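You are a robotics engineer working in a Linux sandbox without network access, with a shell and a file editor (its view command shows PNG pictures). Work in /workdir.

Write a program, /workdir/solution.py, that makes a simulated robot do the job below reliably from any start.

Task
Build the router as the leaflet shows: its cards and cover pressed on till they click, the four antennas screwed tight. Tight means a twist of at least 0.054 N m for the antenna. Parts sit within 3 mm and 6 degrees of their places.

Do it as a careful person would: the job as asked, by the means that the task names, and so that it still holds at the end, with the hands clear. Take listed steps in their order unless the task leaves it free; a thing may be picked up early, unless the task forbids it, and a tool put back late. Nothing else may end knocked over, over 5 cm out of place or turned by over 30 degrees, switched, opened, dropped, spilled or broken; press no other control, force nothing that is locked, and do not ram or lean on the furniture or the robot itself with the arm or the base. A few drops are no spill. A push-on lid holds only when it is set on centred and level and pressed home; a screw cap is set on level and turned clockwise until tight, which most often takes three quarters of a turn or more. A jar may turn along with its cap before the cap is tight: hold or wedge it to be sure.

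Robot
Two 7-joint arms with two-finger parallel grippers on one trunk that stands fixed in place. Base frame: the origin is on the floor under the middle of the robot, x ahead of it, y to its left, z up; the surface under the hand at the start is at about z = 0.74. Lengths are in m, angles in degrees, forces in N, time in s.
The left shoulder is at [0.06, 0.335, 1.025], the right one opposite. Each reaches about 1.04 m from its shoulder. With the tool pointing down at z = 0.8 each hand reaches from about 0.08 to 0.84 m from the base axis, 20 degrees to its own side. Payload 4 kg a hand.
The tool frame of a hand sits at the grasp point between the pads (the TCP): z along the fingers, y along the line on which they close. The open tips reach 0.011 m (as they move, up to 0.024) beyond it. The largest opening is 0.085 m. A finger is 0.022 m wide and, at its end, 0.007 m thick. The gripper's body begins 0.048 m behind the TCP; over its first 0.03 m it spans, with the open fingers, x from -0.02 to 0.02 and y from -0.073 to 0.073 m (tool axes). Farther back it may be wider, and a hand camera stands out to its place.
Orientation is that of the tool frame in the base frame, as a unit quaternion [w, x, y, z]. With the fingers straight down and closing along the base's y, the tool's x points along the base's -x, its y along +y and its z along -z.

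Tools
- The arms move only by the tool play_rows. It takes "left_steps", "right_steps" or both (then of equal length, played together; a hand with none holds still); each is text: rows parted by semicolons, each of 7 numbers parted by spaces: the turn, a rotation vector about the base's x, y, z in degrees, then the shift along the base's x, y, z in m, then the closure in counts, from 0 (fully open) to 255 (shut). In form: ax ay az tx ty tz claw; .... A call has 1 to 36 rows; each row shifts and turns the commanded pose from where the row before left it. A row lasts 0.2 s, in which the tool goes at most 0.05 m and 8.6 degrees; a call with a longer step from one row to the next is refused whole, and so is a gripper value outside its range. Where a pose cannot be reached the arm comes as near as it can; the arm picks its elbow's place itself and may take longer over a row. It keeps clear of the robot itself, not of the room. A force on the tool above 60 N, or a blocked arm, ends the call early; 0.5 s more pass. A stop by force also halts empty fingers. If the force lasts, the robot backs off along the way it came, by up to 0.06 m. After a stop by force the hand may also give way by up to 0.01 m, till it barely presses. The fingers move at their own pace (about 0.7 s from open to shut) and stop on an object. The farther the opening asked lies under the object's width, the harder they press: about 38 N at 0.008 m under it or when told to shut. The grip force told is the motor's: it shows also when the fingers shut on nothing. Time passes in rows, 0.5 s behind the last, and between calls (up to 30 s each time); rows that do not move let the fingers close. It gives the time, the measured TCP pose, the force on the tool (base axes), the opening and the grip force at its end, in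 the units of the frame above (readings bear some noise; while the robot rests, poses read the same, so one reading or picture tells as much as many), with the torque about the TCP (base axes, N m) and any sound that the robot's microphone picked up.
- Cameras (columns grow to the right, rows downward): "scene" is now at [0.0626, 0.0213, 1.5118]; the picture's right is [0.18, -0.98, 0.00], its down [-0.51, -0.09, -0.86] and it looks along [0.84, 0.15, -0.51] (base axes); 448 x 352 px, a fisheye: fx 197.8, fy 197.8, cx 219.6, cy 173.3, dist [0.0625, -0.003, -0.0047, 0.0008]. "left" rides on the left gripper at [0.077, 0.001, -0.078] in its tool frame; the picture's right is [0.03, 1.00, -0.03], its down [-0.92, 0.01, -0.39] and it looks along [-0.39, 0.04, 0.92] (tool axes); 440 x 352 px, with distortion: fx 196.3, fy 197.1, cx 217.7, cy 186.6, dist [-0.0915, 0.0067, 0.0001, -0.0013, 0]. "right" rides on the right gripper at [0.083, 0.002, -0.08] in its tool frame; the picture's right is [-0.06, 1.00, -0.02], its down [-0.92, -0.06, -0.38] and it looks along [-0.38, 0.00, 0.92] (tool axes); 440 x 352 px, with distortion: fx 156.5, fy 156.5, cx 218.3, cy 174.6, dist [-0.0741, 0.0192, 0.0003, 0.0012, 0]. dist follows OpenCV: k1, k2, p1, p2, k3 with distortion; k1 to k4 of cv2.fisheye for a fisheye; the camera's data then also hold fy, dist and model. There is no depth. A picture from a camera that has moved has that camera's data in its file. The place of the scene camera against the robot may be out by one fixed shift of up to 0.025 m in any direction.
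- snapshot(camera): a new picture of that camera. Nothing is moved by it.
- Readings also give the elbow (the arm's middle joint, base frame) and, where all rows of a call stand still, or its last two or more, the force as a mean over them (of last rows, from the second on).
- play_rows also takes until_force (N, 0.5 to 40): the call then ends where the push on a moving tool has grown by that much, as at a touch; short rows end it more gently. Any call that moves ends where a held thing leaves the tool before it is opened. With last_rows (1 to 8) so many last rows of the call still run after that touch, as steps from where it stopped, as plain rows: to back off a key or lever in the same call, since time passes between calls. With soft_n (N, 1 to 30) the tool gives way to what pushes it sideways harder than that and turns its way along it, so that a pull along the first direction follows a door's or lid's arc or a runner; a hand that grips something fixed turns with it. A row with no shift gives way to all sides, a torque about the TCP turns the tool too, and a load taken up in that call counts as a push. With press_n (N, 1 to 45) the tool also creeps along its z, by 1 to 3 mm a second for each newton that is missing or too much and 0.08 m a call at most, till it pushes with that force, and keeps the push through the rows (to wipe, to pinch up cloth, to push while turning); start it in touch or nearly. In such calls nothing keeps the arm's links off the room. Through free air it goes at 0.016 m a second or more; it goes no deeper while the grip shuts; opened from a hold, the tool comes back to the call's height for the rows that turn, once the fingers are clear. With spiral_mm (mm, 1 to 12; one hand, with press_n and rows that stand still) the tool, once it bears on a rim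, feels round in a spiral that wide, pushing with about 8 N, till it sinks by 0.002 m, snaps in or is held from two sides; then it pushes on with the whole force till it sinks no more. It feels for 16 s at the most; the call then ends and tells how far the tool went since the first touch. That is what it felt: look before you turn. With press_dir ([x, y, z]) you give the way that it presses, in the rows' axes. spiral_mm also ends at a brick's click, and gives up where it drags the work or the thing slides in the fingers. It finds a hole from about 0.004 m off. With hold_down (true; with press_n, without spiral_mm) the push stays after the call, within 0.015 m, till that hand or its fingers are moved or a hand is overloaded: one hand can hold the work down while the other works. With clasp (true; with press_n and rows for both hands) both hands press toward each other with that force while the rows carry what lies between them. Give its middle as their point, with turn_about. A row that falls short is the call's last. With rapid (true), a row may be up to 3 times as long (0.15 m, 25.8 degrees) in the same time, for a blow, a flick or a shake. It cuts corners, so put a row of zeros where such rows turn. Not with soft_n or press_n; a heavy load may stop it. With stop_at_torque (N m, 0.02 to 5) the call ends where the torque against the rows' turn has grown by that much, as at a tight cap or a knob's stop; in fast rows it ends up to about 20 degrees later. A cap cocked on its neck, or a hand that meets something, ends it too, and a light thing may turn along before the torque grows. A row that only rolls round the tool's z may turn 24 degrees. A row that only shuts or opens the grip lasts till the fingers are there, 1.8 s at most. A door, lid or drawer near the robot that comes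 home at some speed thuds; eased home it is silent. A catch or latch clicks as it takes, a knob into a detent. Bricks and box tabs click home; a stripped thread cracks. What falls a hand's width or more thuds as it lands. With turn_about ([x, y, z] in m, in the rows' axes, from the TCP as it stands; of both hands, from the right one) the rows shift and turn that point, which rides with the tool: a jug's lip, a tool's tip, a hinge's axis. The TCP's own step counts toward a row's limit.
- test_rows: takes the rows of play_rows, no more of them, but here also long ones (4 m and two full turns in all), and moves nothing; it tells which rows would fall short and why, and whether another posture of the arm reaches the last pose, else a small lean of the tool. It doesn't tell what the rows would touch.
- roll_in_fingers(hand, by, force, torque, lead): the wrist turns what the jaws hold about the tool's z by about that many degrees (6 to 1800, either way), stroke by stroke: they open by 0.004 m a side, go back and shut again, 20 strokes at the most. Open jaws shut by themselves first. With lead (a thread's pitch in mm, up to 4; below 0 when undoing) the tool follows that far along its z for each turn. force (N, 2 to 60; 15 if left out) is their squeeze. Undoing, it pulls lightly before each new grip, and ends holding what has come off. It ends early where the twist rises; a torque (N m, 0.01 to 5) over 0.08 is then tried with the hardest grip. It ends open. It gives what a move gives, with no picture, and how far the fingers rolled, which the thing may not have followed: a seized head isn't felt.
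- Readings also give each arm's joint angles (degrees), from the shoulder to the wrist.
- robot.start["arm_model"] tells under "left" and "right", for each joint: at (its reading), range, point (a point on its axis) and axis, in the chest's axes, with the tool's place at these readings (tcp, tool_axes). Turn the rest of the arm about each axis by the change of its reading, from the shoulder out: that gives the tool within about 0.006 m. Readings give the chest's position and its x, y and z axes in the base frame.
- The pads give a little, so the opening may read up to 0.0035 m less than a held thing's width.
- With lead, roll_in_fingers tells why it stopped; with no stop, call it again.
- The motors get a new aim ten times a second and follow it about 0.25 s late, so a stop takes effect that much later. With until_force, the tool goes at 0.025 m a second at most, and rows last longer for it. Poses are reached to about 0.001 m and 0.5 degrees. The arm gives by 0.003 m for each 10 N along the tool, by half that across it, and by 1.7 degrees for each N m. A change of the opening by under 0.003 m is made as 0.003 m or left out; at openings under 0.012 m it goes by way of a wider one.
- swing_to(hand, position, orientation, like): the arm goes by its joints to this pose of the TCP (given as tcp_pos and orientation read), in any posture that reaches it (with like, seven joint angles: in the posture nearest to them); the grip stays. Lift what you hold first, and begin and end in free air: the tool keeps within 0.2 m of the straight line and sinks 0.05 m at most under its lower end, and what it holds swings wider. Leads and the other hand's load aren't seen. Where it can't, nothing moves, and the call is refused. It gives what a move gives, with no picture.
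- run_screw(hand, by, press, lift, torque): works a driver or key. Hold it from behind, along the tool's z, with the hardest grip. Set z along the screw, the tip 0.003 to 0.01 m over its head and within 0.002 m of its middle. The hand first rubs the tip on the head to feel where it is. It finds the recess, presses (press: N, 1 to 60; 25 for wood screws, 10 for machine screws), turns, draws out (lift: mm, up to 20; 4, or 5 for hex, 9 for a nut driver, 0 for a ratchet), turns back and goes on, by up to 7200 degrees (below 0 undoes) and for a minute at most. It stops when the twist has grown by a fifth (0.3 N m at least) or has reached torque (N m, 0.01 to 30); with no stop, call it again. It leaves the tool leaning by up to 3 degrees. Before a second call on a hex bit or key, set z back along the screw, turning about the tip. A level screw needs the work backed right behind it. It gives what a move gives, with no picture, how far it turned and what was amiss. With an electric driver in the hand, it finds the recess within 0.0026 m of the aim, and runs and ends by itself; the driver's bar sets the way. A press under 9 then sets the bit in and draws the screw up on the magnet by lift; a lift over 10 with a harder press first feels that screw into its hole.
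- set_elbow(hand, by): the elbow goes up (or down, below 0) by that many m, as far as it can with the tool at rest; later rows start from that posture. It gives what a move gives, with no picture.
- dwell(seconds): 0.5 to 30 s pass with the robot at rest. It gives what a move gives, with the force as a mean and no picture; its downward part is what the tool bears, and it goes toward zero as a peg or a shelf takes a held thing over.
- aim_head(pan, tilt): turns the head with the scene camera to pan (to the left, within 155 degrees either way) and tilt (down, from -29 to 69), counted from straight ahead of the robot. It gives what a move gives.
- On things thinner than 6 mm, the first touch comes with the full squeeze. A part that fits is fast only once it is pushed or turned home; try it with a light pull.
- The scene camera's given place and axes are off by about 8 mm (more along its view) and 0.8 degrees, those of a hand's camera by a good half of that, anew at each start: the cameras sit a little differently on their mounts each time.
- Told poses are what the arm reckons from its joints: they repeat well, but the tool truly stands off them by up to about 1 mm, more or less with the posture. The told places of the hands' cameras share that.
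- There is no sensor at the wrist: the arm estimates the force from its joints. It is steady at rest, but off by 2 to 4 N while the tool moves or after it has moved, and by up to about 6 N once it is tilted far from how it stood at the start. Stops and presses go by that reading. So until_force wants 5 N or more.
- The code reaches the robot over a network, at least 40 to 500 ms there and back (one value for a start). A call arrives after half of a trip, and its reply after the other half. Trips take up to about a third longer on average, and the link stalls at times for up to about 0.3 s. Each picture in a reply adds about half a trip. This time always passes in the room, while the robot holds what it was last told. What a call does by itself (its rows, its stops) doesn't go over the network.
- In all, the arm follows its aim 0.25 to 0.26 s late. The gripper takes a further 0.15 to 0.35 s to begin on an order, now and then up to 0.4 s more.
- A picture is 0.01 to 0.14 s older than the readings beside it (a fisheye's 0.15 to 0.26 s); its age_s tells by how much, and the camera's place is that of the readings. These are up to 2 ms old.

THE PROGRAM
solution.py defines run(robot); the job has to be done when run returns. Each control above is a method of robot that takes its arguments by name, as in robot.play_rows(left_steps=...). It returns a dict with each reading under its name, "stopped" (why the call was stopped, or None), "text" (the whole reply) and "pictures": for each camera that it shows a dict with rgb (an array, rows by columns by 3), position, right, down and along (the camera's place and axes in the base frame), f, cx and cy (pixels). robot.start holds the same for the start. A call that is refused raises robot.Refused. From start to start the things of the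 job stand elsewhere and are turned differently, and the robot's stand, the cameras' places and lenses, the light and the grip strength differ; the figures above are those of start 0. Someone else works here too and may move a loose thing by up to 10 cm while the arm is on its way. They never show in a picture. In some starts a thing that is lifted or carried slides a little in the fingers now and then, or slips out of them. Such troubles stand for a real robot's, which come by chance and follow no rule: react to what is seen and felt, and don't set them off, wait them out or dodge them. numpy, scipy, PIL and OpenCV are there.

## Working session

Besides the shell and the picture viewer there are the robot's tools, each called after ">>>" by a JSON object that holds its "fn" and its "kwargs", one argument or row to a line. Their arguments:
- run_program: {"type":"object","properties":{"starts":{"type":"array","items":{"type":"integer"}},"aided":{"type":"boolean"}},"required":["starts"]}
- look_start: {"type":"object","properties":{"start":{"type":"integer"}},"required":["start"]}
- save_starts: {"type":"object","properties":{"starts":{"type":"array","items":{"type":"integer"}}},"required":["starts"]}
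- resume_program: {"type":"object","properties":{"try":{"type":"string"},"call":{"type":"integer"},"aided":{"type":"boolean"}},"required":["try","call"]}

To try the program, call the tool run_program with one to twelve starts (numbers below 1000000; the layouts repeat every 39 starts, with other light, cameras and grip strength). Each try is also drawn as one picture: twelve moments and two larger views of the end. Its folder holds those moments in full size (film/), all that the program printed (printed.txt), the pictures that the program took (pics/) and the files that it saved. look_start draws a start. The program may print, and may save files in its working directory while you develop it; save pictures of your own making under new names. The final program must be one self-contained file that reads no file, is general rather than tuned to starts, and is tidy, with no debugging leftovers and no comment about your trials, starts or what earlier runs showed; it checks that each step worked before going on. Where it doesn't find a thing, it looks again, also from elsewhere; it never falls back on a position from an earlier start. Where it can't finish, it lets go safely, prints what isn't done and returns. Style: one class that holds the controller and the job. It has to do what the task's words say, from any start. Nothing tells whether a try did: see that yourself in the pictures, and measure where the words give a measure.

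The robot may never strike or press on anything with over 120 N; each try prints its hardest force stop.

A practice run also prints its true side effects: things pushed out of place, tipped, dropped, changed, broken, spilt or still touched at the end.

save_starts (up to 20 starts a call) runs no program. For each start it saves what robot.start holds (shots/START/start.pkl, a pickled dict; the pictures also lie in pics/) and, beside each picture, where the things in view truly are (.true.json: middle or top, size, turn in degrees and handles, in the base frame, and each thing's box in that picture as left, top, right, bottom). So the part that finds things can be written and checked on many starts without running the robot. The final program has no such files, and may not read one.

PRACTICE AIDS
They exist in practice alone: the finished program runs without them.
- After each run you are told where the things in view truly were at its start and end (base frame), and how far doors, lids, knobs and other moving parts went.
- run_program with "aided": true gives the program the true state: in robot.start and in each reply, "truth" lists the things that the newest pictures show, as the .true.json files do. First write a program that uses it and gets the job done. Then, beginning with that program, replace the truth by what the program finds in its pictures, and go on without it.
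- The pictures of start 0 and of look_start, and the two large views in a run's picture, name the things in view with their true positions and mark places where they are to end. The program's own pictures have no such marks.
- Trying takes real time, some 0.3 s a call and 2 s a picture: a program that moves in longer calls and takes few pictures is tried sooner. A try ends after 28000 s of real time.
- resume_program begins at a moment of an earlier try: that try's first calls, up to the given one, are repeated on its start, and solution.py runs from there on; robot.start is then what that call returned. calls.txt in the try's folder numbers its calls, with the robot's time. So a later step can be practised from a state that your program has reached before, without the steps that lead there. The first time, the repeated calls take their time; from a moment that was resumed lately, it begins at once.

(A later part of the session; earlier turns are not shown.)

```bash
cd /workdir && sed -n 1,340p src/e_class.py
```

```text
# ---------------------------------------------------------------- the controller and the job

INSIDE = ["main board", "blue card", "red card", "yellow card", "small heat sink", "copper heat sink",
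          "light guide", "battery", "fan"]
SIDES = [(0, 0), (10, 30), (10, -30)]
TALL_SIDES = [(0, 0), (45, -25), (45, 25)]


class RouterBuilder:
    """Finds the parts with the hands' cameras and fits them in the leaflet's order."""

    def __init__(self, robot):
        self.robot, self.now, self.clicked = robot, robot.start, False
        self.hand = "right"
        self.arms = {}
        for hand, side in HANDS.items():
            shoulder = np.add(robot.start["arm_model"][hand]["point"][1], robot.start["chest position"]) * 1000
            bracket = inv(self.pose(hand)) @ camera_pose(robot.start["pictures"][hand])
            self.arms[hand] = Record(shoulder=shoulder, bracket=bracket, mount=np.eye(4), aim=self.pose(hand), opening=WIDE,
                                     home=frame((400, 420 * side, 1050)) @ spin(180) @ DOWN, white=None, whiter=None)
        self.scale, self.mat, self.load = 0.96, None, None
        self.parts = [Record(name=name, sort=sort, pose=None, seat=None, done=False, tries=0, ghosts=[], misses=[])
                      for name, sort in KINDS.items() for _ in sort.seats or [None]]
        self.shell = self.parts[0]

    # ------------------------------------------------------------ what is where

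    @property
    def arm(self):
        return self.arms[self.hand]

    @property
    def zoom(self):
        return np.diag([self.scale] * 3 + [1])

    def named(self, *names):
        return [part for part in self.parts if part.name in names]

    def middle(self, part, pose=None):
        return carry(part.pose if pose is None else pose, UP * part.sort.size[2] * self.scale / 2)

    def top(self, part, pose):
        """The corners of a part's top."""
        return carry(pose @ self.zoom @ part.sort.box, CUBE[1::2])

    def seat(self, part):
        return self.named(part.sort.base)[0].pose @ frame(np.multiply(part.seat, self.scale))

    def near_seat(self, part, pose, within):
        return bool(part.seat) and norm(self.seat(part)[:2, 3] - self.middle(part, pose)[:2]) < within

    def sits(self, part):
        """Whether a part lies in its seat, as last seen. What is yet to be made fast may stand a little proud."""
        sort = part.sort
        error = inv(self.seat(part)) @ part.pose
        turn = math.remainder(heading(error[:, 0]), sort.repeat)
        proud = np.sort(self.top(part, error)[:, 2])[2:].mean() - sort.size[2] * self.scale - 2 * bool(sort.fixing)
        return norm(self.middle(part, error)[:2]) < 3.5 and -6 < proud < 0.6 * sort.depth and tilt(error) < 8 and abs(turn) < 8

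    def others(self, part):
        """The things that may hide a part: all that are known, but for those that it may have been put on."""
        return [other for other in self.parts if other.pose is not None and other is not part
                and not (part.tries and other.name in ("shell", "main board"))]

    def neighbours(self, part, within):
        """The loose parts that lie less than some way from a part, the nearest first."""
        def gap(other):
            return gaps(part.pose @ self.zoom @ part.sort.box[None], other.pose @ self.zoom @ other.sort.box, within)[0]

        return sorted((other for other in self.parts[1:] if other is not part and not other.done and gap(other) < within), key=gap)

    def blocks(self, but=None):
        """The boxes of all that is known to stand on the bench."""
        return [box for part in self.parts if part.pose is not None and part is not but
                for box in part.pose @ self.zoom @ part.sort.blocks]

    def obstacles(self, but=None):
        if self.mat is None:
            return np.array([block((200, 1200), (-900, 900), (0, 900))])
        unseen = [UNSEEN] * all(part.pose is None for part in self.named("antenna"))
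        return np.array(self.blocks(but) + [self.mat @ self.zoom @ box for box in [*BENCH, *unseen]])

    def clearance(self, poses):
        """How near the hand and its load come to anything in these poses."""
        boxes = gripper(self.arm.opening)
        if self.load:
            boxes = np.r_[boxes, inv(self.load.tool) @ self.zoom @ self.load.part.sort.blocks]
        theirs = self.obstacles(self.load and self.load.part)
        if self.mat is not None:
            theirs = np.r_[theirs, [self.mat @ LEAFLET]]
        return gaps(np.array(poses)[:, None] @ boxes, theirs).min()

    # ------------------------------------------------------------ moving

    def pose(self, hand=None):
        w, x, y, z = self.now[f"{hand or self.hand}_orientation"]
        return frame(np.multiply(self.now[f"{hand or self.hand}_tcp_pos"], 1000),
                     Rotation.from_quat([x, y, z, w]).as_rotvec(degrees=True))

    def width(self):
        return max(self.now[f"{self.hand}_gripper_width"] * 1000, 0)

    def posture(self, hand, pose):
        """The joint angles that give a pose with the elbow up; None if they come near a limit or a straight wrist."""
        upper, fore, wrist = 421, 314, 309.5
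        reach = carry(pose, (0, 0, -wrist)) - self.arms[hand].shoulder
        span = norm(reach)
        if not 280 < span < 722:
            return None
        elbow = math.acos((span ** 2 - upper ** 2 - fore ** 2) / (2 * upper * fore))
        pitch = math.acos(reach[2] / span) - math.atan2(fore * math.sin(elbow), upper + fore * math.cos(elbow))
        pitch, elbow, side = math.degrees(pitch), math.degrees(elbow), HANDS[hand]
        rest = nod(-pitch - elbow) @ spin(-heading(reach)) @ pose
        joints = [-side * heading(reach), pitch, 0, elbow, side * heading(rest[:2, 2]), tilt(rest), -side * heading(rest[2, :2])]
        return joints if rest[0, 2] > 0.3 and joints[5] < 110 and abs(joints[6]) < 145 else None

    def play(self, poses, **options):
        """Moves the working hand through poses, one to a row. Tells whether it got to the last."""
        arm = self.arm
        claw = round(255 * (1 - arm.opening / WIDE))
        for first in range(0, len(poses), 36):
            rows = []
            for pose in poses[first:first + 36]:
                step, arm.aim = step_between(arm.aim, pose), pose
                rows.append("%.4f %.4f %.4f %.6f %.6f %.6f %d" % (*step[3:], *step[:3] / 1000, claw))
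            self.now = self.robot.play_rows(**{f"{self.hand}_steps": ";".join(rows)}, **options)
            self.clicked |= any(sound in str(self.now.get("heard")) for sound in ("snap", "click"))
            if self.load:
                self.load.part.pose = self.pose() @ inv(self.load.tool)
            if self.now["stopped"] or "press_n" in options or norm(step_between(arm.aim, self.pose())) > 6:
                arm.aim = self.pose()
                return False
        return True

    def swing(self, pose):
        x, y, z, w = Rotation.from_matrix(pose[:3, :3]).as_quat().tolist()
        self.now = self.robot.swing_to(hand=self.hand, position=(pose[:3, 3] / 1000).tolist(), orientation=[w, x, y, z],
                                       like=self.posture(self.hand, pose))
        self.arm.aim = pose

    def route(self, start, end, pace=40):
        """Poses along a straight line, on which the wrist rolls the way that keeps it off its stops."""
        ends = []
        for pose in (start, end):
            lean = bend(-UP, pose[:3, 2])
            outward = heading(pose[:3, 3] - self.arm.shoulder)
            roll = heading((spin(-outward) @ frame(turn=-lean) @ pose)[:, 0])
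            ends.append(np.r_[pose[:3, 3], lean, outward + roll])
        way = ends[1] - ends[0]
        count = math.ceil(max(norm(way[:3]) / pace, (norm(way[3:6]) + abs(way[6])) / 8.4, 0.5))
        return [frame(at[:3], at[3:6]) @ spin(at[6] + 180) @ DOWN for at in np.linspace(*ends, count + 1)[1:]]

    def shift(self, by, pace=15, **options):
        return self.play(self.route(self.arm.aim, frame(by) @ self.arm.aim, pace), **options)

    def set_fingers(self, opening):
        self.arm.opening = min(opening, WIDE)
        self.play([self.arm.aim])

    def path(self, goal):
        """The lowest way to a goal, up, across and down, that is clear and within reach."""
        start, best = self.arm.aim, None
        for height in min(start[2, 3], goal[2, 3]) + np.arange(0, 300, 20):
            up, over = (raised(pose, max(height - pose[2, 3], 0)) for pose in (start, goal))
            merit = min(self.clearance([up] + self.route(up, over, 12)), 10)
            merit -= 3 * sum(self.posture(self.hand, pose) is None for pose in [up] + self.route(up, over))
            if best is None or merit > best[0] + 1:
                best = merit, up, over
            if merit == 10:
                break
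        corners = [start, *best[1:], goal]
        return [pose for here, there in zip(corners, corners[1:]) if norm(step_between(here, there)) > 1e-3
                for pose in self.route(here, there) + [there]] or [goal]

    def travel(self, goal):
        """Takes the working hand to a pose through free air. Tells whether it got there, with its load."""
        for attempt in range(3):
            if self.play(self.path(goal)):
                return self.holding() or not self.load
            if self.load and not self.holding():
                return False
            if attempt:
                self.shift(UP * max(self.arm.home[2, 3] - self.arm.aim[2, 3], 20))
                self.swing(self.arm.home)
        return False

    def go_home(self):
        self.travel(self.arm.home)
        if abs(self.now[f"{self.hand}_joint angles"][2]) > 20:
            self.swing(self.arm.home)

    def use(self, hand):
        """Makes a hand the working one; the other gets out of its way."""
        if hand != self.hand:
            self.go_home()
            self.hand = hand

    def line_up(self, target, way):
        """Comes in to a pose from the side of `way`, and again with a better aim while the arm's friction leaves it off."""
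        aim = target
        for _ in range(4):
            steps = [frame(way * height) @ aim for height in (9, 6, 3, 1, 0)]
            self.play(self.route(self.arm.aim, steps[0]) + steps)
            error = step_between(self.pose(), target)
            if not 0.3 < norm(np.cross(error[:3], way)) < 4:
                return
            aim = placed(frame(turn=error[3:] * 0.7) @ aim, aim[:3, 3] + error[:3] * 0.9)

    def feel(self, goal, way, past, pace=1.0):
        """Goes on to `past` beyond a goal unless something is touched. Gives how far short of the goal it ends."""
        short = (self.pose() - goal)[:3, 3] @ way
        while True:
            through = self.shift(-way * (short + past), pace, until_force=6)
            before, short = short, (self.pose() - goal)[:3, 3] @ way
            if through or short < 1.5 or before - short < 0.7:
                return short

    # ------------------------------------------------------------ looking

    def picture(self):
        """A view from the working hand, in which its own fingers are marked as not clear."""
        arm = self.arm
        view = straighten(self.robot.snapshot(camera=self.hand)["pictures"][self.hand])
        view.camera = view.told @ arm.mount
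        view.clear &= 1 - cv2.dilate(shadow(view, self.pose() @ gripper(self.width())[:-1]), np.ones((3, 3)))
        teal = None if arm.whiter is None else self.mat_colour(view)
        view.white = arm.white = arm.white if teal is None else np.float32(teal * arm.whiter)
        return view

    def mat_colour(self, view):
        colours, valid = plan_view(view, self.mat @ frame((0, -38, 0)), 390, 140, 6, view.clear & 1 - shadow(view, self.blocks()))
        return np.median(colours[valid > 0], axis=0) + 1 if valid.sum() > 150 else None

    def vantage(self, point, distance, outward, across, roll):
        """The reachable, free pose nearest to one from which the camera sees a point from a given side."""
        facing = spin(heading(point - self.arm.shoulder))
        for more, farther in sorted(itertools.product(range(-60, 61, 4), range(0, 200, 20)), key=lambda c: abs(c[0]) + c[1] / 8):
            sight = facing @ frame(turn=(across, -outward - more, 0))
            pose = sight @ spin(180 + roll) @ nod(13) @ DOWN
            pose = placed(pose, point + sight[:3, 2] * (distance + farther) - carry(pose, self.arm.bracket[:3, 3]))
            if self.posture(self.hand, pose) and self.clearance([pose]) > 14:
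                return pose
        return self.arm.home

    def look(self, point, distance, outward=0, across=0, roll=0):
        self.arm.opening = WIDE
        self.travel(self.vantage(point, distance, outward, across, roll))
        return self.picture()

    def look_round(self, point, distance, sides):
        """Views of a point from several sides, by the working hand if it is near enough."""
        if norm((point - self.arm.shoulder)[:2]) > 840:
            self.use(min(HANDS, key=lambda hand: norm(point - self.arms[hand].shoulder)))
        return [self.look(point, distance, *side) for side in sides]

    def sights(self, part, pose, views):
        """Pairs each view with the pixels in which nothing known can hide the part. In a socket only its top counts."""
        whole = pose @ self.zoom @ part.sort.box
        boxes = [box for other in self.others(part) for box in other.pose @ self.zoom @ other.sort.blocks]
        sights = [(view, view.clear & 1 - shadow(view, [box for box in boxes if may_hide(box, whole, view.camera[:3, 3])]))
                  for view in views]
        if len(part.sort.blocks) == 1 and self.near_seat(part, pose, 8) and tilt(pose) < 25:
            x, y, z = part.sort.size / (2, 2, 1) + 4
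            top = pose @ self.zoom @ block((-x, x), (-y, y), (z - 5, z - 1))
            return [(view, clear & shadow(view, [top])) for view, clear in sights]
        return sights

    def resting(self, part, pose):
        """The pose, flat on the table, on the mat or in its seat, that a part seen in about this pose would have."""
        middle = self.middle(part, pose)
        on_mat = np.abs(carry(inv(self.mat @ self.zoom @ BENCH[1]), middle)[:2]).max() < 1
        floor = self.seat(part)[2, 3] if self.near_seat(part, pose, 8) else self.mat[2, 3] - 8 * self.scale * (not on_mat)
        return frame((*middle[:2], floor)) @ grounded(pose, part.sort.size * self.scale)

    def refine(self, part, guess, views):
        """The pose near a guess that matches the views best, after how much they resemble the part there.

        Outside its seat a part is taken to lie flat, unless the views speak clearly against it or something is in the way.
        """
        sort, sights, seated = part.sort, self.sights(part, guess, views), self.near_seat(part, guess, 8)
        hazes = (1.1, 0.5) if seated or part.name == "cover" else (2.2, 1.1, 0.5)
        loose = fit(sort.shape, guess, self.scale, sights, (8, 8, 6, *sort.sway), hazes).pose
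        found = [(resemblance(sort.shape, loose, self.scale, sights), loose, 0.03)]
        for seed in (loose, guess):
            flat = self.resting(part, seed)
            upright = np.abs(flat[2, :3]).round()
            spread = np.r_[3 * (1 - upright), np.minimum(3 * upright, sort.sway)] + FIXED
            flat = fit(sort.shape, flat, self.scale, sights, spread, hazes[-2:]).pose
            agrees = norm(self.top(part, loose) - self.top(part, flat), axis=1).max() < 1.7
            free = not seated and gaps(raised(flat, 2) @ self.zoom @ sort.blocks, self.obstacles(part)).min() > -1
            found.append((resemblance(sort.shape, flat, self.scale, sights), flat, 0.13 * (agrees or free)))
            if agrees and found[-1][0] > 0.7:
                break
        return max(found, key=lambda item: item[0] + item[2])[:2]

    def leads(self, part, point, views, faces):
        """Rough poses, with their scores, at which views of a point may show the part on one of so many faces."""
        known = [other.pose @ self.zoom @ other.sort.box for other in self.others(part)] * (faces == 1 and not part.tries)
        clear, found = views[0].clear & 1 - shadow(views[0], known), []
        for lying in FACES[:min(faces, 2) if part.sort.repeat < 180 else faces]:
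            plane = frame((*point[:2], self.mat[2, 3]))
            if part.name == "antenna" and not tilt(lying):
                found += spot_rods([(view, view.clear) for view in views[1:]], self.scale, plane, 200)
                continue
            for level in (0, 18) if part.tries else (0,):
                found += [(score - 0.15 * (norm(pose[:2, 3] - point[:2]) / 170) ** 2, pose) for score, pose in
                          scan(views[0], clear, part.sort, self.scale, raised(plane, level), 140 + part.sort.size.max() / 3, lying)]
        return found

    def pick_out(self, part, looks, faces):
        """The best sighting of a part, as (score, pose), in sets of views given with their points."""
        leads = [(*lead, views) for point, views in looks for lead in self.leads(part, point, views, faces)]
        taken = part.ghosts + [self.middle(other) for other in self.named(part.name) if other is not part and other.pose is not None]
        tried, found = [], [(0, None)]
        for _, guess, views in sorted(leads, key=lambda lead: -lead[0]):
            if len(tried) < 4 + faces and all(norm(step_between(guess, other)) > 15 for other in tried):
                score, pose = self.refine(part, guess, views)
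                middle = self.middle(part, pose)
                if middle[2] > self.mat[2, 3] - 8 and all(norm((middle - other)[:2]) > 12 for other in taken):
                    tried.append(guess)
                    found.append((score, pose))
        return max(found, key=lambda item: item[0])

    def find(self, parts, spots):
        """Looks for parts at some spots of the bench, and for those that aren't there all over it."""
        tall, distance = parts[0].name == "antenna", 245 + 0.4 * parts[-1].sort.size.max()
        for area in [spots] + [[spot] for spot in sorted(SPOTS, key=lambda spot: math.dist(spot, spots[0]))]:
            points = carry(self.mat, [(*spot, 70 * tall) for spot in area])
            looks = [(point, self.look_round(point, distance, TALL_SIDES if tall else SIDES[:2])) for point in points]
            found = [(0, None)] * len(parts)
            for faces, good in ((1, 0.65), (4, 0.42)):
                for k, part in enumerate(parts):
                    if part.pose is None:
                        found[k] = max(found[k], self.pick_out(part, looks, faces), key=lambda item: item[0])
                        part.pose = found[k][1] if found[k][0] > good else None
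            parts = [part for part in parts if part.pose is None]
            if not parts:
                return
```

```bash
cd /workdir && sed -n 341,700p src/e_class.py
```

```text
        raise RuntimeError(f"the {parts[0].name} is nowhere to be seen")

    def locate(self, part):
        """Measures a part's pose from close by, searching for it if it isn't where it was. Gives the views."""
        for _ in range(6):
            point, tall = self.middle(part), part.name == "antenna"
            views = self.look_round(point, 130 + 0.7 * part.sort.size.max(), TALL_SIDES if tall else SIDES)
            score, pose = self.refine(part, part.pose, views)
            if score < (0.45 if self.near_seat(part, pose, 8) else 0.65):
                score, pose = max((score + 0.03, pose), self.pick_out(part, [(point, views)], 4), key=lambda item: item[0])
            if score < 0.42:
                part.ghosts.append(point)
                part.pose = None
                self.find([part], [carry(inv(self.mat), point)[:2]])
                continue
            part.pose = pose
            if norm(self.middle(part) - point) < 30:
                self.check_neighbours(part, views)
                return views
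        raise RuntimeError(f"the {part.name} can't be made out")

    def check_neighbours(self, part, views):
        """Notes where the loose parts around a part are now, in case they have been moved."""
        for other in self.neighbours(part, 30 + part.sort.size.max()):
            seen = [resemblance(other.sort.shape, other.pose, self.scale, [sight]) for sight in self.sights(other, other.pose, views)]
            if max(seen) < 0.5:
                score, pose = self.pick_out(other, [(self.middle(part), views)], 1)
                other.pose = pose if score > 0.55 else other.pose

    def check_base(self, part, views):
        """Measures anew what a part is to sit on, since that has some play."""
        base = self.named(part.sort.base)[0]
        spread = (1, 1, FIXED, FIXED, FIXED, 0.4)
        base.pose = fit(base.sort.shape, base.pose, self.scale, self.sights(base, base.pose, views), spread, (1.1, 0.5)).pose

    def find_shell(self):
        shape = self.shell.sort.shape
        for point in np.array([(620, 0, 760), (560, -250, 760), (560, 220, 760), (420, 0, 760), (780, -100, 760)]):
            view = self.look(point, 400)
            found = []
            for top in spot_shell(view, frame(point)):
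                view.white = self.shell_colour(view, top)
                pose = fit(shape, raised(top, -15), self.scale, [(view, view.clear)], (10, 10, 20, FIXED, FIXED, 5), (2, 0.5)).pose
                found.append((resemblance(shape, pose, self.scale, [(view, view.clear)]), pose))
            score, pose = max(found, key=lambda item: item[0], default=(0, None))
            if score > 0.45:
                self.mat = self.shell.pose = pose
                return
        raise RuntimeError("the router's shell is nowhere to be seen")

    @staticmethod
    def shell_colour(view, top):
        return np.float32(np.percentile(plan_view(view, top, 100, 60, 4, view.clear)[0], 75, axis=(0, 1)))

    def calibrate(self, hand, spread):
        """Views the shell from all round, to learn its pose and size and how the hand's camera really sits."""
        self.use(hand)
        arm, shell = self.arm, self.shell
        sides = ((280, 0, 0, 0), (230, 10, 0, 90), (220, 10, -35, 30), (200, 30, 0, 0), (220, 10, 35, -30),
                 (230, 10, 0, -90), (160, -15, 0, 0))
        views = [self.look(carry(shell.pose, UP * 20), *side) for side in sides]
        found = fit(shell.sort.shape, shell.pose, self.scale, [(view, view.clear) for view in views], spread,
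                    (5, 3, 1.5, 0.5), (5, 5, 8, 0.6, 0.6, 0.6))
        self.mat = shell.pose = found.pose
        self.scale, arm.mount = found.scale, found.shifted
        for view in views:
            view.camera = view.told @ arm.mount
        whites = [self.shell_colour(view, raised(shell.pose, DECK)) for view in views[:-1]]
        arm.white = whites[0]
        arm.whiter = np.median([white / self.mat_colour(view) for white, view in zip(whites, views)], axis=0)

    # ------------------------------------------------------------ planning

    def holds(self, part, pose, options):
        """For each grip and hand, the best way to hold a part that lies in a pose; with endless cost if there is none."""
        rooms = np.array([2, 3.5, 5.5, 8, 11])
        obstacles = self.obstacles(part)
        obstacles = obstacles[gaps(obstacles, pose @ self.zoom @ part.sort.box, 250.0) < 250]
        likes = np.array([pose @ spin(turn) for turn in range(0, 360, part.sort.repeat)])
        found = []
        for grip in options:
            best = {hand: Record(cost=math.inf) for hand in HANDS}
            for like, tool in zip(likes, likes @ grip.tool):
                postures = {hand: self.posture(hand, tool) for hand in HANDS if tool[2, 2] < 0.05 and abs(tool[2, 1]) < 0.6}
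                hands = [hand for hand, joints in postures.items() if joints and self.posture(hand, raised(tool, 50))]
                if not hands:
                    continue
                boxes = tool @ np.array([gripper(min(round(grip.width + 2 * room, 1), WIDE)) for room in rooms])
                spare = np.minimum.accumulate(gaps(boxes, obstacles, 1.0).min(1)) + 0.2
                misses = sum(norm((tool - missed)[:3, 3]) < 15 and abs(tool[:, 1] @ missed[:, 1]) > 0.9 for missed in part.misses)
                room = rooms[max((spare > 0).sum() - 2 * misses, 1) - 1]
                cost = (grip.cost / 2 + 25 / room ** 2 + 3 * misses + 6 * max(-spare[0], 0) + 8 * tool[2, 1] ** 2
                        - gaps(boxes[0], self.mat @ LEAFLET, 0.0).sum() / 25)
                for hand in hands if spare[0] > -2.5 else ():
                    total = cost + (postures[hand][6] / 130) ** 2 + 0.3 * (hand != self.hand)
                    if total < best[hand].cost:
                        best[hand] = Record(cost=total, hand=hand, grip=grip, pose=like, opening=grip.width + 1.3 * room + 2)
            found += best.values()
        return found

    def rests(self, part):
        """Poses at a free spot of the mat in which a part may be put down, to take it anew."""
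        size = part.sort.size * self.scale
        others = np.array(self.blocks(part) + list(self.mat @ self.zoom @ BENCH[2:]))
        spots = np.array([self.mat @ frame((x, y, 0)) for x in range(-100, 301, 20) for y in (-140, -30)])
        room = gaps(spots @ block((-1, 1), (-1, 1), (0, 10)), others, norm(size) / 2 + 25)
        spot = spots[np.argmax(room - np.abs(spots[:, 1, 3]) / 20)]
        faces = [np.eye(4)] * (part.name != "antenna")
        if tilt(part.pose) > 45:
            faces += [nod(90) @ spin(turn) for turn in range(0, part.sort.repeat, 90)]
        return [spot @ spin(turn) @ grounded(face, size) for face in faces for turn in range(0, 360 if tilt(face) else part.sort.repeat, 45)]

    def plan(self, part, aside=False):
        """The first of the fewest and easiest moves that bring a part to its seat, or else `aside` to a free spot."""
        options = grips(part.sort, self.scale, tilt(part.pose) > 45)
        holds = [self.holds(part, pose, options) for pose in (part.pose, self.rests(part)[0] if aside else self.seat(part))]
        if min(first.cost + last.cost for first, last in zip(*holds)) > 11:
            holds += [self.holds(part, pose, options) for pose in self.rests(part)]
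        costs = np.array([[hold.cost for hold in row] for row in holds])
        moves = costs[:, None] + costs + 5
        to_go = np.array([math.inf, 0] + [0 if aside else math.inf] * (len(holds) - 2))
        for _ in range(3):
            to_go = np.minimum(to_go, (moves.min(2) + to_go).min(1))
        total = moves[0] + to_go[:, None]
        stop, choice = np.unravel_index(total.argmin(), total.shape)
        return Record(first=holds[0][choice], last=holds[stop][choice], seating=stop == 1 and not aside,
                      cost=total.min(), cramped=costs[0].min() > 9)

    # ------------------------------------------------------------ handling

    def holding(self):
        return bool(self.load) and abs(self.width() - self.load.width) < 4.5

    def let_go(self, opening, rise):
        self.load = None
        self.set_fingers(opening)
        self.shift(rising(self.arm.aim) * rise)

    def take(self, part, hold, views):
        """Picks a part up, after a last look that it still lies there. Tells whether the fingers got hold of it."""
        self.use(hold.hand)
        part.pose, grip = hold.pose, hold.grip
        way, bite = rising(part.pose @ grip.tool), part.sort.size[2] - part.sort.lows[0]
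        self.arm.opening = min(hold.opening, WIDE)
        goal = part.pose @ grip.tool
        if self.travel(frame(way * (bite + 22)) @ goal):
            score, pose = self.refine(part, part.pose, views + [self.picture()])
            if score < 0.3 or norm((pose @ grip.tool - goal)[:3, 3]) > 6:
                return False
            part.pose, goal = pose, pose @ grip.tool
            self.line_up(frame(way * (bite + 6)) @ goal, way)
            if self.feel(goal, way, 0, 2) < max(2.2, 0.35 * bite):
                self.set_fingers(0)
                error = twist(inv(goal) @ self.pose()) * (1, 0, 1, 0, 1, 0)
                self.load = Record(part=part, width=grip.width, tool=grip.tool @ frame(error[:3], error[3:]))
                if self.holding():
                    self.shift(UP * 30, 8)
                    return True
            self.let_go(hold.opening, bite + 14)
        part.misses.append(goal)
        return False

    def check_load(self, view):
        """Notes whether the part has slid along the pads."""
        part, across = self.load.part, self.pose()[:3, 1]
        seen = fit(part.sort.shape, part.pose, self.scale, self.sights(part, part.pose, [view]), (2, 2), (1.1, 0.5)).pose
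        slide = (seen - part.pose)[:3, 3]
        slide -= across * (across @ slide)
        if norm(slide) > 2:
            part.pose = frame(slide) @ part.pose
            self.load.tool = inv(part.pose) @ self.pose()

    def lower(self, part, hold):
        """Lowers the load into its seat, feeling round for it if it comes down on the rim. Tells whether it went in."""
        depth, turn = part.sort.depth * self.scale, spin(round(heading((inv(self.seat(part)) @ hold.pose)[:, 0]) / 15) * 15)
        if not self.travel(raised(self.seat(part) @ turn @ self.load.tool, depth + 12)):
            return False
        view = self.picture()
        self.check_load(view)
        self.check_base(part, [view])
        goal = self.seat(part) @ turn @ self.load.tool
        enough = 0.4 * depth + (1.1 if part.sort.fixing else 0.4)
        self.line_up(raised(goal, depth + 2.5), UP)
        if self.feel(goal, UP, 5) > enough and self.holding():
            self.play([self.arm.aim] * 3, press_n=8, spiral_mm=3, press_dir=[0, 0, -1])
        return (self.pose() - goal)[2, 3] < enough + 0.3

    def put(self, part, hold, seating):
        """Carries the load to its seat or to a free spot and sets it down there."""
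        for _ in range(3):
            if not self.holding():
                break
            if seating:
                if self.lower(part, hold):
                    break
            elif self.travel(raised(hold.pose @ self.load.tool, 12)):
                self.feel(hold.pose @ self.load.tool, UP, 10)
                break
        if self.holding():
            self.let_go(min(hold.opening, hold.grip.width + 9), part.sort.size[2] - part.sort.lows[0] + 20)
        else:
            self.load = None
            part.pose = self.resting(part, part.pose)

    def move(self, part, plan, views):
        if plan.cost < math.inf and self.take(part, plan.first, views):
            part.tries += 1
            part.ghosts.clear()
            self.put(part, plan.last, plan.seating)

    def press(self, part):
        """Presses a part home with the shut fingertips. Tells whether it clicked or, if it has no catch, went down."""
        top = self.top(part, part.pose if part.sort.fixing == "click" else self.seat(part)).mean(0)
        for lean, hand in sorted(itertools.product(range(0, 50, 5), HANDS), key=lambda c: c[0] + 22 * (c[1] != self.hand)):
            pose = spin(heading(top - self.arms[hand].shoulder) + 180) @ nod(lean) @ DOWN
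            pose = placed(pose, top - carry(pose, (-min(lean, 11), 0, fingertip(0))))
            if self.posture(hand, pose) and self.posture(hand, raised(pose, 30)):
                self.use(hand)
                self.arm.opening = 0
                if self.travel(raised(pose, 14)) and self.feel(pose, UP, 6, 1.5) < 7:
                    for force in (26, 32, 38, 45) if part.sort.fixing == "click" else (10, 20, 30, 40):
                        if not self.clicked:
                            self.play([self.arm.aim] * 6, press_n=force, press_dir=[0, 0, -1])
                self.shift(UP * 40)
                break
        return self.clicked or part.sort.fixing != "click"

    def height(self, part):
        """How high a standing antenna's foot is, measured the same way each time."""
        views = self.look_round(self.middle(part), 190, TALL_SIDES[1:])
        return fit(part.sort.shape, part.pose, self.scale, self.sights(part, part.pose, views), (2, 2, 4, 1, 1), (1.1, 0.5)).pose[2, 3]

    def turn(self, part, angle):
        """Turns an antenna clockwise, stroke by stroke, in a grip that slips once it is tight."""
        hand, poses = self.strokes(part)
        self.use(hand)
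        self.arm.opening = 26
        middle = len(poses) // 2
        reached = self.travel(raised(poses[middle], 35)) and self.feel(poses[middle], UP, 0, 4) < 4
        if reached:
            self.play(poses[middle::-1])
            for _ in range(math.ceil(angle / 8.4 / (len(poses) - 1))):
                self.set_fingers(12 * self.scale - 3)
                self.play(poses[1:])
                self.set_fingers(22)
                self.play(poses[-2::-1])
        self.shift(UP * 35)
        return reached

    def strokes(self, part):
        """The hand, and its poses, for the longest clockwise stroke on an antenna that stands on its stud."""
        obstacles, found = self.obstacles(part), []
        for hand, grip in itertools.product(HANDS, grips(part.sort, self.scale, False)):
            facing = frame(part.pose[:3, 3]) @ spin(heading(part.pose[:3, 3] - self.arms[hand].shoulder) + 180)
            poses = []
            for turn in np.arange(4.2, 110, 8.4):
                ends = np.array([facing @ spin(sign * turn) @ grip.tool for sign in (1, -1)])
                if not all(self.posture(hand, raised(end, 15)) for end in ends) or gaps(ends[:, None] @ gripper(26), obstacles).min() < 5:
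                    break
                poses = [ends[0], *poses, ends[1]]
            found.append((len(poses) - grip.cost - 3 * (hand != self.hand), hand, poses))
        return max(found, key=lambda item: item[0])[1:]

    def screw(self, part):
        """Screws an antenna on till more turning takes it no lower. Tells whether it went down and came tight."""
        heights = [self.height(part)]
        for angle in (1200, 450, 450, 450):
            if self.turn(part, angle):
                heights.append(self.height(part))
                if heights[0] - heights[-1] > 1 and heights[-2] - heights[-1] < 0.4:
                    return True
        return False

    # ------------------------------------------------------------ the job

    def install(self, part):
        """Brings a part to its seat and makes it fast, going by where it is seen to be before each move."""
        self.clicked = False
        for _ in range(10):
            views = self.locate(part)
            if self.near_seat(part, part.pose, 30):
                self.check_base(part, views)
            if self.sits(part):
                if part.sort.fixing == "screw":
                    part.done = self.screw(part)
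                    return
                part.done = not part.sort.fixing or self.press(part)
                if part.done:
                    return
                views = self.locate(part)
            plan = self.plan(part)
            crowd = [other for other in self.neighbours(part, 25) if not other.tries and len(other.misses) < 2]
            if plan.cramped and crowd:
                views = self.locate(crowd[0])
                self.move(crowd[0], self.plan(crowd[0], aside=True), views)
                crowd[0].tries += 1
            else:
                self.move(part, plan, views)
        raise RuntimeError(f"the {part.name} won't go into its place")

    def install_all(self, name):
        for seat in KINDS[name].seats:
            part = min((part for part in self.named(name) if not part.seat), key=lambda part: norm((part.pose - self.mat)[:2, 3]))
            part.seat = seat
            self.install(part)

    def survey(self):
        for self.hand in ("left", "right"):
            self.swing(self.arm.home)
        self.find_shell()
        self.calibrate("right", (10, 10, 15, FIXED, FIXED, 3, 4))
        self.calibrate("left", (1, 1, 0.5, FIXED, FIXED, 0.3))
        self.find(self.named("antenna"), [(-290, 30)])
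        self.find(self.named("cover"), [(-280, -80)])
        self.use("right")
        self.find(self.named(*INSIDE), [(250, 70), (420, 70), (420, -120), (250, -120), (50, -150)])

    def build(self):
        try:
            self.survey()
            for name in INSIDE + ["cover", "antenna"]:
                self.install_all(name)
        except (RuntimeError, self.robot.Refused) as trouble:
            print(f"Stopped: {trouble}.")
        self.go_home()
        missing = [part.name for part in self.parts[1:] if not part.done]
        print("Not done: " + ", ".join(missing) + "." if missing else "The router is built.")


def run(robot):
    RouterBuilder(robot).build()
```

```bash
cd /workdir && cat dev_log.py lab.py tplan.py sm.py ed.py
```

```text
# ======== dev only
import pickle, time, os, traceback
np.set_printoptions(suppress=True, linewidth=250, precision=2)
TN={'shell':'router shell','main board':'main board','blue card':'blue radio card','red card':'red radio card','yellow card':'yellow radio card','small heat sink':'small heat sink','copper heat sink':'copper heat sink','fan':'cooling fan','light guide':'light guide','battery':'backup battery','cover':'router cover','antenna':'antenna'}
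class Spy:
    def __init__(s, robot):
        s.r=robot; s.start=robot.start; s.Refused=robot.Refused; s.n=0; s.np=0; s.truth=[]; s.t=0
        s.out=open('moves.txt','w',buffering=1); s.pics=open('pics.pkl','wb'); s.b=None; s.t0=time.time()
    def say(s,*a): print('[%d p%d t%.0f]'%(s.n,s.np,s.t),*a,file=s.out)
    def __getattr__(s,name):
        def f(**k):
            r=getattr(s.r,name)(**k); s.n+=1; s.t=r.get('time_s',s.t); b=s.b
            if name=='snapshot':
                s.truth=r.get('truth') or []
                pickle.dump(dict(cam=k['camera'],tag=str(s.np),pic=r['pictures'][k['camera']],truth=s.truth,state={k:v for k,v in b.now.items() if k not in('pictures','truth','arm_model')},world=s.world()),s.pics); s.pics.flush(); s.np+=1
            else:
                h=b.hand; opt={a:v for a,v in k.items() if 'steps' not in a and name!='swing_to'}
                ex={a:v for a,v in r.items() if not a.startswith(('left_','right_','chest','head','time_s','text','pictures','truth','stopped')) and 'joints allow' not in a}
                if opt or ex or r['stopped'] or name=='swing_to': s.say('   ',name[:5],h[0],opt,(r['stopped'] or '')[:90],ex,'F',r[h+'_ft_force'],'M',r[h+'_moment'],np.round(np.array(r[h+'_tcp_pos'])*1000,1),'w',r[h+'_gripper_width'],r[h+'_grip_force'])
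            return r
        return f
    def world(s): return {k:v for k,v in vars(s.b).items() if k not in('robot','now')}
def terr(b,part,pose):
    T=[t for t in b.robot.truth if t['name']==TN[part.name]]
    if pose is None or not T: return ''
    c=carry(pose,UP*part.sort.size[2]*b.scale/2); t=min(T,key=lambda t:norm(np.array(t['centre'])*1000-c))
    return 'err %s yaw %.1f tilt %.1f/%s'%((c-np.array(t['centre'])*1000).round(1),math.remainder(heading(pose[:,0])-t['yaw'],min(part.sort.repeat,90)),tilt(pose),t.get('tilt'))
def wrap(name,show):
    f=getattr(RouterBuilder,name,None)
    if f is None: return
    def g(b,*a,**k):
        pre=(b.load.part.pose if name=='check_load' else b.named(a[0].sort.base)[0].pose if name=='check_base' else None)
        r=f(b,*a,**k)
        try: b.robot.say(name,*show(b,r,pre,*a))
        except Exception: b.robot.say(name,'logfail',traceback.format_exc()[-200:])
        return r
    setattr(RouterBuilder,name,g)
def hshow(h): return '%s cost %.1f w %.0f open %.0f lean %.0f'%(h.hand,h.cost,h.grip.width,h.opening,(180-tilt(h.pose@h.grip.tool))*np.sign((h.pose@h.grip.tool)[2,0]+1e-3))
wrap('refine',lambda b,r,pre,p,g,v:(p.name,'%.2f'%r[0],len(v),r[1][:3,3].round(),terr(b,p,r[1])))
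wrap('pick_out',lambda b,r,pre,p,*a:(p.name,'%.2f'%r[0]))
wrap('calibrate',lambda b,r,pre,h,*a:(h,round(b.scale,4),twist(b.arm.mount),terr(b,b.shell,b.shell.pose)))
wrap('sits',lambda b,r,pre,p:(p.name,r,(inv(b.seat(p))@p.pose)[:3,3],round(tilt(p.pose),1),round(math.remainder(heading((inv(b.seat(p))@p.pose)[:,0]),p.sort.repeat),1)))
wrap('plan',lambda b,r,pre,p:(p.name,*((hshow(r.first),'->',hshow(r.last),'cramped'*int(r.cramped),r.seating) if r.cost<1e9 else ())))
wrap('height',lambda b,r,pre,p:(round((r-b.shell.pose[2,3])/b.scale,2),[t['yaw'] for t in b.robot.truth if t['name']=='antenna' and norm(np.array(t['centre'][:2])*1000-p.pose[:2,3])<9],terr(b,p,placed(p.pose,[*p.pose[:2,3],r]))))
wrap('lower',lambda b,r,pre,*a:(r,))
wrap('check_load',lambda b,r,pre,*a:(twist(inv(pre@b.load.tool)@b.pose()),r,'pre',terr(b,b.load.part,pre),'post',terr(b,b.load.part,b.load.part.pose)))
wrap('check_base',lambda b,r,pre,p,v:(twist(inv(pre)@b.named(p.sort.base)[0].pose)[[0,1,5]],terr(b,b.named(p.sort.base)[0],b.named(p.sort.base)[0].pose)))
wrap('line_up',lambda b,r,pre,g,*a:(step_between(g,b.pose()),))
wrap('feel',lambda b,r,pre,g,*a:(step_between(g,b.pose()),))
wrap('take',lambda b,r,pre,p,*a:(p.name,r,round(b.width(),1),np.round(b.now[b.hand+'_joint angles'])))
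wrap('press',lambda b,r,pre,p:(p.name,r))
wrap('screw',lambda b,r,pre,p:(p.name,r))
wrap('strokes',lambda b,r,pre,p:(r[0],len(r[1]),round(180-tilt(r[1][0]))))
_inst=RouterBuilder.install
def _install(b,part):
    s=b.robot; s.say('=== install',part.name,'wall %.0f'%(time.time()-s.t0))
    pickle.dump(s.world(),open('state_%d.pkl'%s.n,'wb'))
    if part.name in STOP_AT: raise RuntimeError('dev stop')
    if not GO_ON: return _inst(b,part)
    try: _inst(b,part)
    except Exception:
        s.say('FAILED',traceback.format_exc()[-500:]); print(part.name,'FAILED',traceback.format_exc()[-70:].strip()); part.done=True
        if b.load: b.let_go(60,40)
RouterBuilder.install=_install
def resume(robot,fn):
    s=Spy(robot); b=s.b=RouterBuilder.__new__(RouterBuilder); vars(b).update(pickle.loads(fn) if isinstance(fn,bytes) else pickle.load(open(fn,'rb'))); b.robot=s
    for p in b.parts: p.sort=KINDS[p.name]
    b.now=robot.dwell(seconds=0.5)
    return b
def run(robot):
    s=Spy(robot); s.b=RouterBuilder(s)
    try: s.b.build()
    except Exception: s.say('CRASH',traceback.format_exc()); print(traceback.format_exc()[-150:])
    print('wall %.0f sim %.0f pics %d'%(time.time()-s.t0,s.t,s.np))
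STOP_AT=(); GO_ON=False
import os
os.environ['OMP_NUM_THREADS']=os.environ['OPENBLAS_NUM_THREADS']='1'
import pickle,glob,time,sys
for _f in sorted(glob.glob('/workdir/src/*.py')): exec(compile(open(_f).read(),_f,'exec'))
cv2.setNumThreads(1)
np.set_printoptions(suppress=True,linewidth=220,precision=2)
STARTS=list(range(13))+[14]
def load(s): return pickle.load(open(glob.glob(f'/workdir/runs/01[01]_start{s}/log.pkl')[0],'rb'))
def toolpose(st,h):
    w,x,y,z=st[h+'_orientation']; return frame(np.array(st[h+'_tcp_pos'])*1000,Rotation.from_quat([x,y,z,w]).as_rotvec(degrees=True))
def mkview(l,mount=np.eye(4),soft=0.7,mask=True):
    v=straighten(l['pic']); h=l['cam']; v.camera=v.told@mount; v.softness=soft; v.tool=toolpose(l['state'],h); v.hand=h
    v.opening=max(0,l['state'][h+'_gripper_width']*1000); v.truth=l['truth']; v.tag=l['tag']
    if mask: v.clear&=1-cv2.dilate(shadow(v,v.tool@gripper(v.opening)[:-1]),np.ones((3,3)))
    return v
def tpose(t): return frame(np.array(t['centre'])*1000-[0,0,t['size'][2]*500])@spin(t['yaw'])
def alltruth(L,name): return [t for l in L for t in l['truth'] or [] if name in t['name']]
def tscale(L):
    a=b=0
    for n,sz in (('teal',(880,340)),('shell',(250,160)),('cover',(250,136))):
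        for t in alltruth(L,n)[:1]:
            a+=np.dot(sz,t['size'][:2])*1000;b+=np.dot(sz,sz)
    return a/b
def save(fn,im): cv2.imwrite(fn,np.clip(im,0,255).astype(np.uint8)[:,:,::-1])
def sheet(ims,cols,size,fn='v/a.png',tags=None):
    out=[]
    for i,im in enumerate(ims):
        k=min(size[0]/im.shape[1],size[1]/im.shape[0]); im=cv2.resize(np.float32(im),(int(im.shape[1]*k),int(im.shape[0]*k)),interpolation=cv2.INTER_CUBIC if k>1 else cv2.INTER_AREA)
        z=np.zeros((size[1]+2,size[0]+2,3),np.uint8); z[:im.shape[0],:im.shape[1]]=np.clip(im if im.ndim==3 else im[...,None],0,255)
        if tags: cv2.putText(z,str(tags[i]),(2,13),0,0.45,(0,0,0),3);cv2.putText(z,str(tags[i]),(2,13),0,0.45,(255,255,0),1)
        out.append(z)
    while len(out)%cols: out.append(out[0]*0)
    save(fn,np.vstack([np.hstack(out[i:i+cols]) for i in range(0,len(out),cols)]))
def trio(m): return np.hstack([m.rgb,(m.rgb-m.rest)*(0.5+0.5*m.usable[...,None]),128+2*m.rest*m.usable[...,None]])
def cost(m): return float((np.log1p((m.rest**2).sum(2)/300)*m.usable).sum()) if m else 0
def tune(make,p,keys,obs,steps):
    def c(p):
        m=make(p); return sum(cost(compare(v,cl,m,inv(v.camera)@P,s,0.3)) for v,cl,P,s in obs)
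    for st in steps:
        for k in keys:
            a=[c({**p,k:p[k]+i*st}) for i in (-1,0,1)]; cur=a[0]+a[2]-2*a[1]
            p[k]+=st*float(np.clip((a[0]-a[2])/2/cur,-1.5,1.5) if cur>0 else np.argmin(a)-1)
        print({k:round(p[k],1) for k in keys},round(a[1]),flush=True)
    return p
def calib(): return pickle.load(open('/workdir/cal.pkl','rb'))[0]
def target(v,name):
    T=[t for t in v.truth if name in t['name']]
    return min(T,key=lambda t:norm(project(v,np.array(t['centre'])*1000)-v.middle+[0,25])) if T else None
TN={'shell':'router shell','main board':'main board','blue card':'blue radio card','red card':'red radio card','yellow card':'yellow radio card','small heat sink':'small heat sink','copper heat sink':'copper heat sink','fan':'cooling fan','light guide':'light guide','battery':'backup battery','cover':'router cover','antenna':'antenna'}
def matcolour(v,S):
    pic,ok=plan_view(v,S@frame((0,-38,0)),390,140,6,v.clear)
    return np.median(pic[ok>0],axis=0)
def whiteratio(L,c,h):
    R=[]
    for l in L:
        if l['tag']=='cal' and l['cam']==h:
            v=mkview(l,c[h][1]); pic,ok=plan_view(v,c[h][0]@frame((0,0,18)),110,70,4,v.clear); R.append(np.percentile(pic[ok>0],75,axis=0)/matcolour(v,c[h][0]))
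    return np.median(R,axis=0)
def pics(run):
    f=open(f'/workdir/runs/{run}/pics.pkl','rb');L=[]
    while True:
        try: L.append(pickle.load(f))
        except EOFError: return L
def builder(l):
    b=RouterBuilder.__new__(RouterBuilder); vars(b).update(pickle.loads(pickle.dumps(l['world']))); b.now=l['state']
    for p in b.parts: p.sort=KINDS[p.name]
    return b
def review(l):
    b=builder(l); b.robot=Record(snapshot=lambda camera:{'pictures':{camera:l['pic']}}); v=b.picture(); v.truth=l['truth']; return v
def near(l,name,pose):
    T=[t for t in l['truth'] if t['name']==TN[name]]
    return min(T,key=lambda t:norm(np.array(t['centre'])*1000-pose[:3,3])) if T else None
import re
def refines(run,nv=3):
    L=pics(run)
    for line in open(f'/workdir/runs/{run}/moves.txt'):
        m=re.match(r'\[\d+ p(\d+) t\d+\] refine ([a-z ]+) ([\d.]+) %d \[(.*?)\]'%nv,line)
        if m:
            n=int(m[1]); b=builder(L[n-1]); pos=np.array(m[4].split(),float)
            ps=[p for p in b.named(m[2]) if p.pose is not None]
            if ps: yield n,b,min(ps,key=lambda p:norm(p.pose[:3,3]-pos)),[review(l) for l in L[n-nv:n]],L[n-1]
def seated(run,nv=2):
    L=pics(run)
    for line in open(f'/workdir/runs/{run}/moves.txt'):
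        m=re.match(r'\[\d+ p(\d+) t\d+\] sits ([a-z ]+) (True|False) \[(.*?)\]',line)
        if m and norm(np.array(m[4].split(),float))<20:
            n=int(m[1]); b=builder(L[n-1]); p=[p for p in b.named(m[2]) if p.seat and not p.done][0]
            yield n,b,p,[review(l) for l in L[n-nv:n]],L[n-1]
from lab import *
from t1 import truth
from multiprocessing import Pool
def world(s):
    st=pickle.load(open(f'shots/{s}/start.pkl','rb'))
    b=RouterBuilder(Record(start=st)); T=truth(s)
    if s in STARTS: T=[t for l in load(s) for t in l['truth'] or []]+T
    sh=[t for t in T if t['name']=='router shell']
    if not sh: return None
    b.scale=sh[0]['size'][0]*4
    for p in b.parts:
        for t in T:
            if t['name']==TN[p.name] and all(q.pose is None or norm((q.pose-tpose(t))[:3,3])>10 for q in b.named(p.name)): p.pose=tpose(t);break
    b.mat=b.shell.pose
    for a in b.arms.values(): a.aim=a.home
    return b
def job(s):
    b=world(s)
    if b is None: return f'{s} -'
    out=f'{s:2d} {b.mat[:2,3].round()} ';t0=time.time()
    for n in INSIDE+['cover','antenna']:
        for seat in KINDS[n].seats:
            c=[p for p in b.named(n) if not p.done and p.pose is not None]
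            if not c: out+=' ?';continue
            p=min(c,key=lambda p:norm((p.pose-b.mat)[:2,3]));p.seat=seat;out+=' '+n[:3]+':'
            for k in range(4):
                r=b.plan(p)
                if r is None: out+='NONE';break
                t=r[0].pose@r[0].grip.tool
                out+='%s%.0f/%.0f(%.0f)'%(r[0].hand[0].upper(),(180-tilt(t))*np.sign(t[2,0]+1e-3),r[0].grip.width,r[0].cost+r[1].cost)
                p.pose=r[1].pose
                if r[2]: break
            p.pose=b.seat(p);p.done=True
            if n=='antenna':
                h,P=b.strokes(p); out+='%s%d@%.0f'%(h[0],len(P),180-tilt(P[0]))
    return out+' %.0fs'%(time.time()-t0)
if __name__=='__main__':
  with Pool(2) as pool: print('\n'.join(pool.map(job,range(20))))
# one line per part: compact story
import re,sys
def nums(s): return [float(x) for x in re.findall(r'-?\d+\.?\d*(?:e-?\d+)?',s)]
for r in sys.argv[1:]:
    print('#',r.split('/')[-1]); out='';held=False
    for l in open(r+'/moves.txt'):
        m=re.match(r'\[(\d+) p(\d+) t(\d+)\] +(.*)',l)
        if not m: continue
        t=m[4]; br=re.findall(r'\[(.*?)\]',t)
        if t.startswith('==='):
            if out: print(out)
            out=' %s@%s '%(t.split()[2][:4],m[1])
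        elif not out: continue
        elif t.startswith('plan'): out+='noplan ' if 'cost' not in t else t.split(' cost')[0].split()[-1][0].upper()+('' if t.endswith('True') else 'rest')+' '
        elif t.startswith('take'): held=' True' in t; out+='' if held else 'notake '
        elif t.startswith('check_load'):
            v=nums(br[0]); out+='ld%.1f,%.1f '%(v[0],v[1]) if max(map(abs,v[:2]))>1 else ''
        elif t.startswith('feel') and held: out+='f%.1f '%nums(br[0])[2]; held=False
        elif 'spiral' in t: out+='sp%s '%('%.1f'%(1000*nums(br[1])[2]) if 'went' in t else '')
        elif t.startswith('sits'):
            v=nums(br[0]); w=t.split()
            if abs(v[0])+abs(v[1])<30: out+='%s(%.1f %.1f %.1f/%s) '%('ok' if 'True' in t else 'NO',*v,w[-2]) if 'True' not in t or v[2] or max(map(abs,v))>1 else 'ok '
        elif t.startswith('pick_out'): out+='? '
        elif t.startswith(('press','screw')): out+='' if 'True' in t else 'NOT-FAST '
        elif t.startswith(('FAILED','CRASH')): out+='FAILED '
        if 'heard' in t: out+=re.search(r"'heard': '(.*?)'",t)[1][:12]+(re.search(r"'press_n': (\d+)",t) or [0,''])[1]+' '
        if 'left the tool' in t: out+='SLIP '
        if re.search('blocked|above 60|could not',t): out+='STOP '
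    print(out)
import re,sys
def sub(old,new,fn='src/e_class.py',n=1):
    s=open(fn).read(); assert s.count(old)==n,(s.count(old),old[:60]); open(fn,'w').write(s.replace(old,new))
def meth(new,fn='src/e_class.py',after=None):
    """replace (or add after) each method/function in text"""
    s=open(fn).read(); new=new.strip('\n'); ind=re.match(' *',new).group()
    for part in re.split(r'\n\n+(?=%sdef )'%ind,new):
        name=re.match(r' *def (\w+)',part).group(1)
        def find(name): return re.search(r'^%sdef %s\(.*?(?=\n\n+%s\S|\n\n\n|\n*\Z)'%(ind,name,ind),s,re.S|re.M)
        m=find(name)
        if m: s=s[:m.start()]+part+s[m.end():]
        else: m=find(after); s=s[:m.end()]+('\n\n' if ind else '\n\n\n')+part+s[m.end():]
        after=name
    open(fn,'w').write(s)
def drop(name,fn='src/e_class.py',ind='    '):
    s=open(fn).read(); m=re.search(r'\n\n+%sdef %s\(.*?(?=\n\n+%s\S|\n\n\n|\n*\Z)'%(ind,name,ind),s,re.S); open(fn,'w').write(s[:m.start()]+s[m.end():])
```

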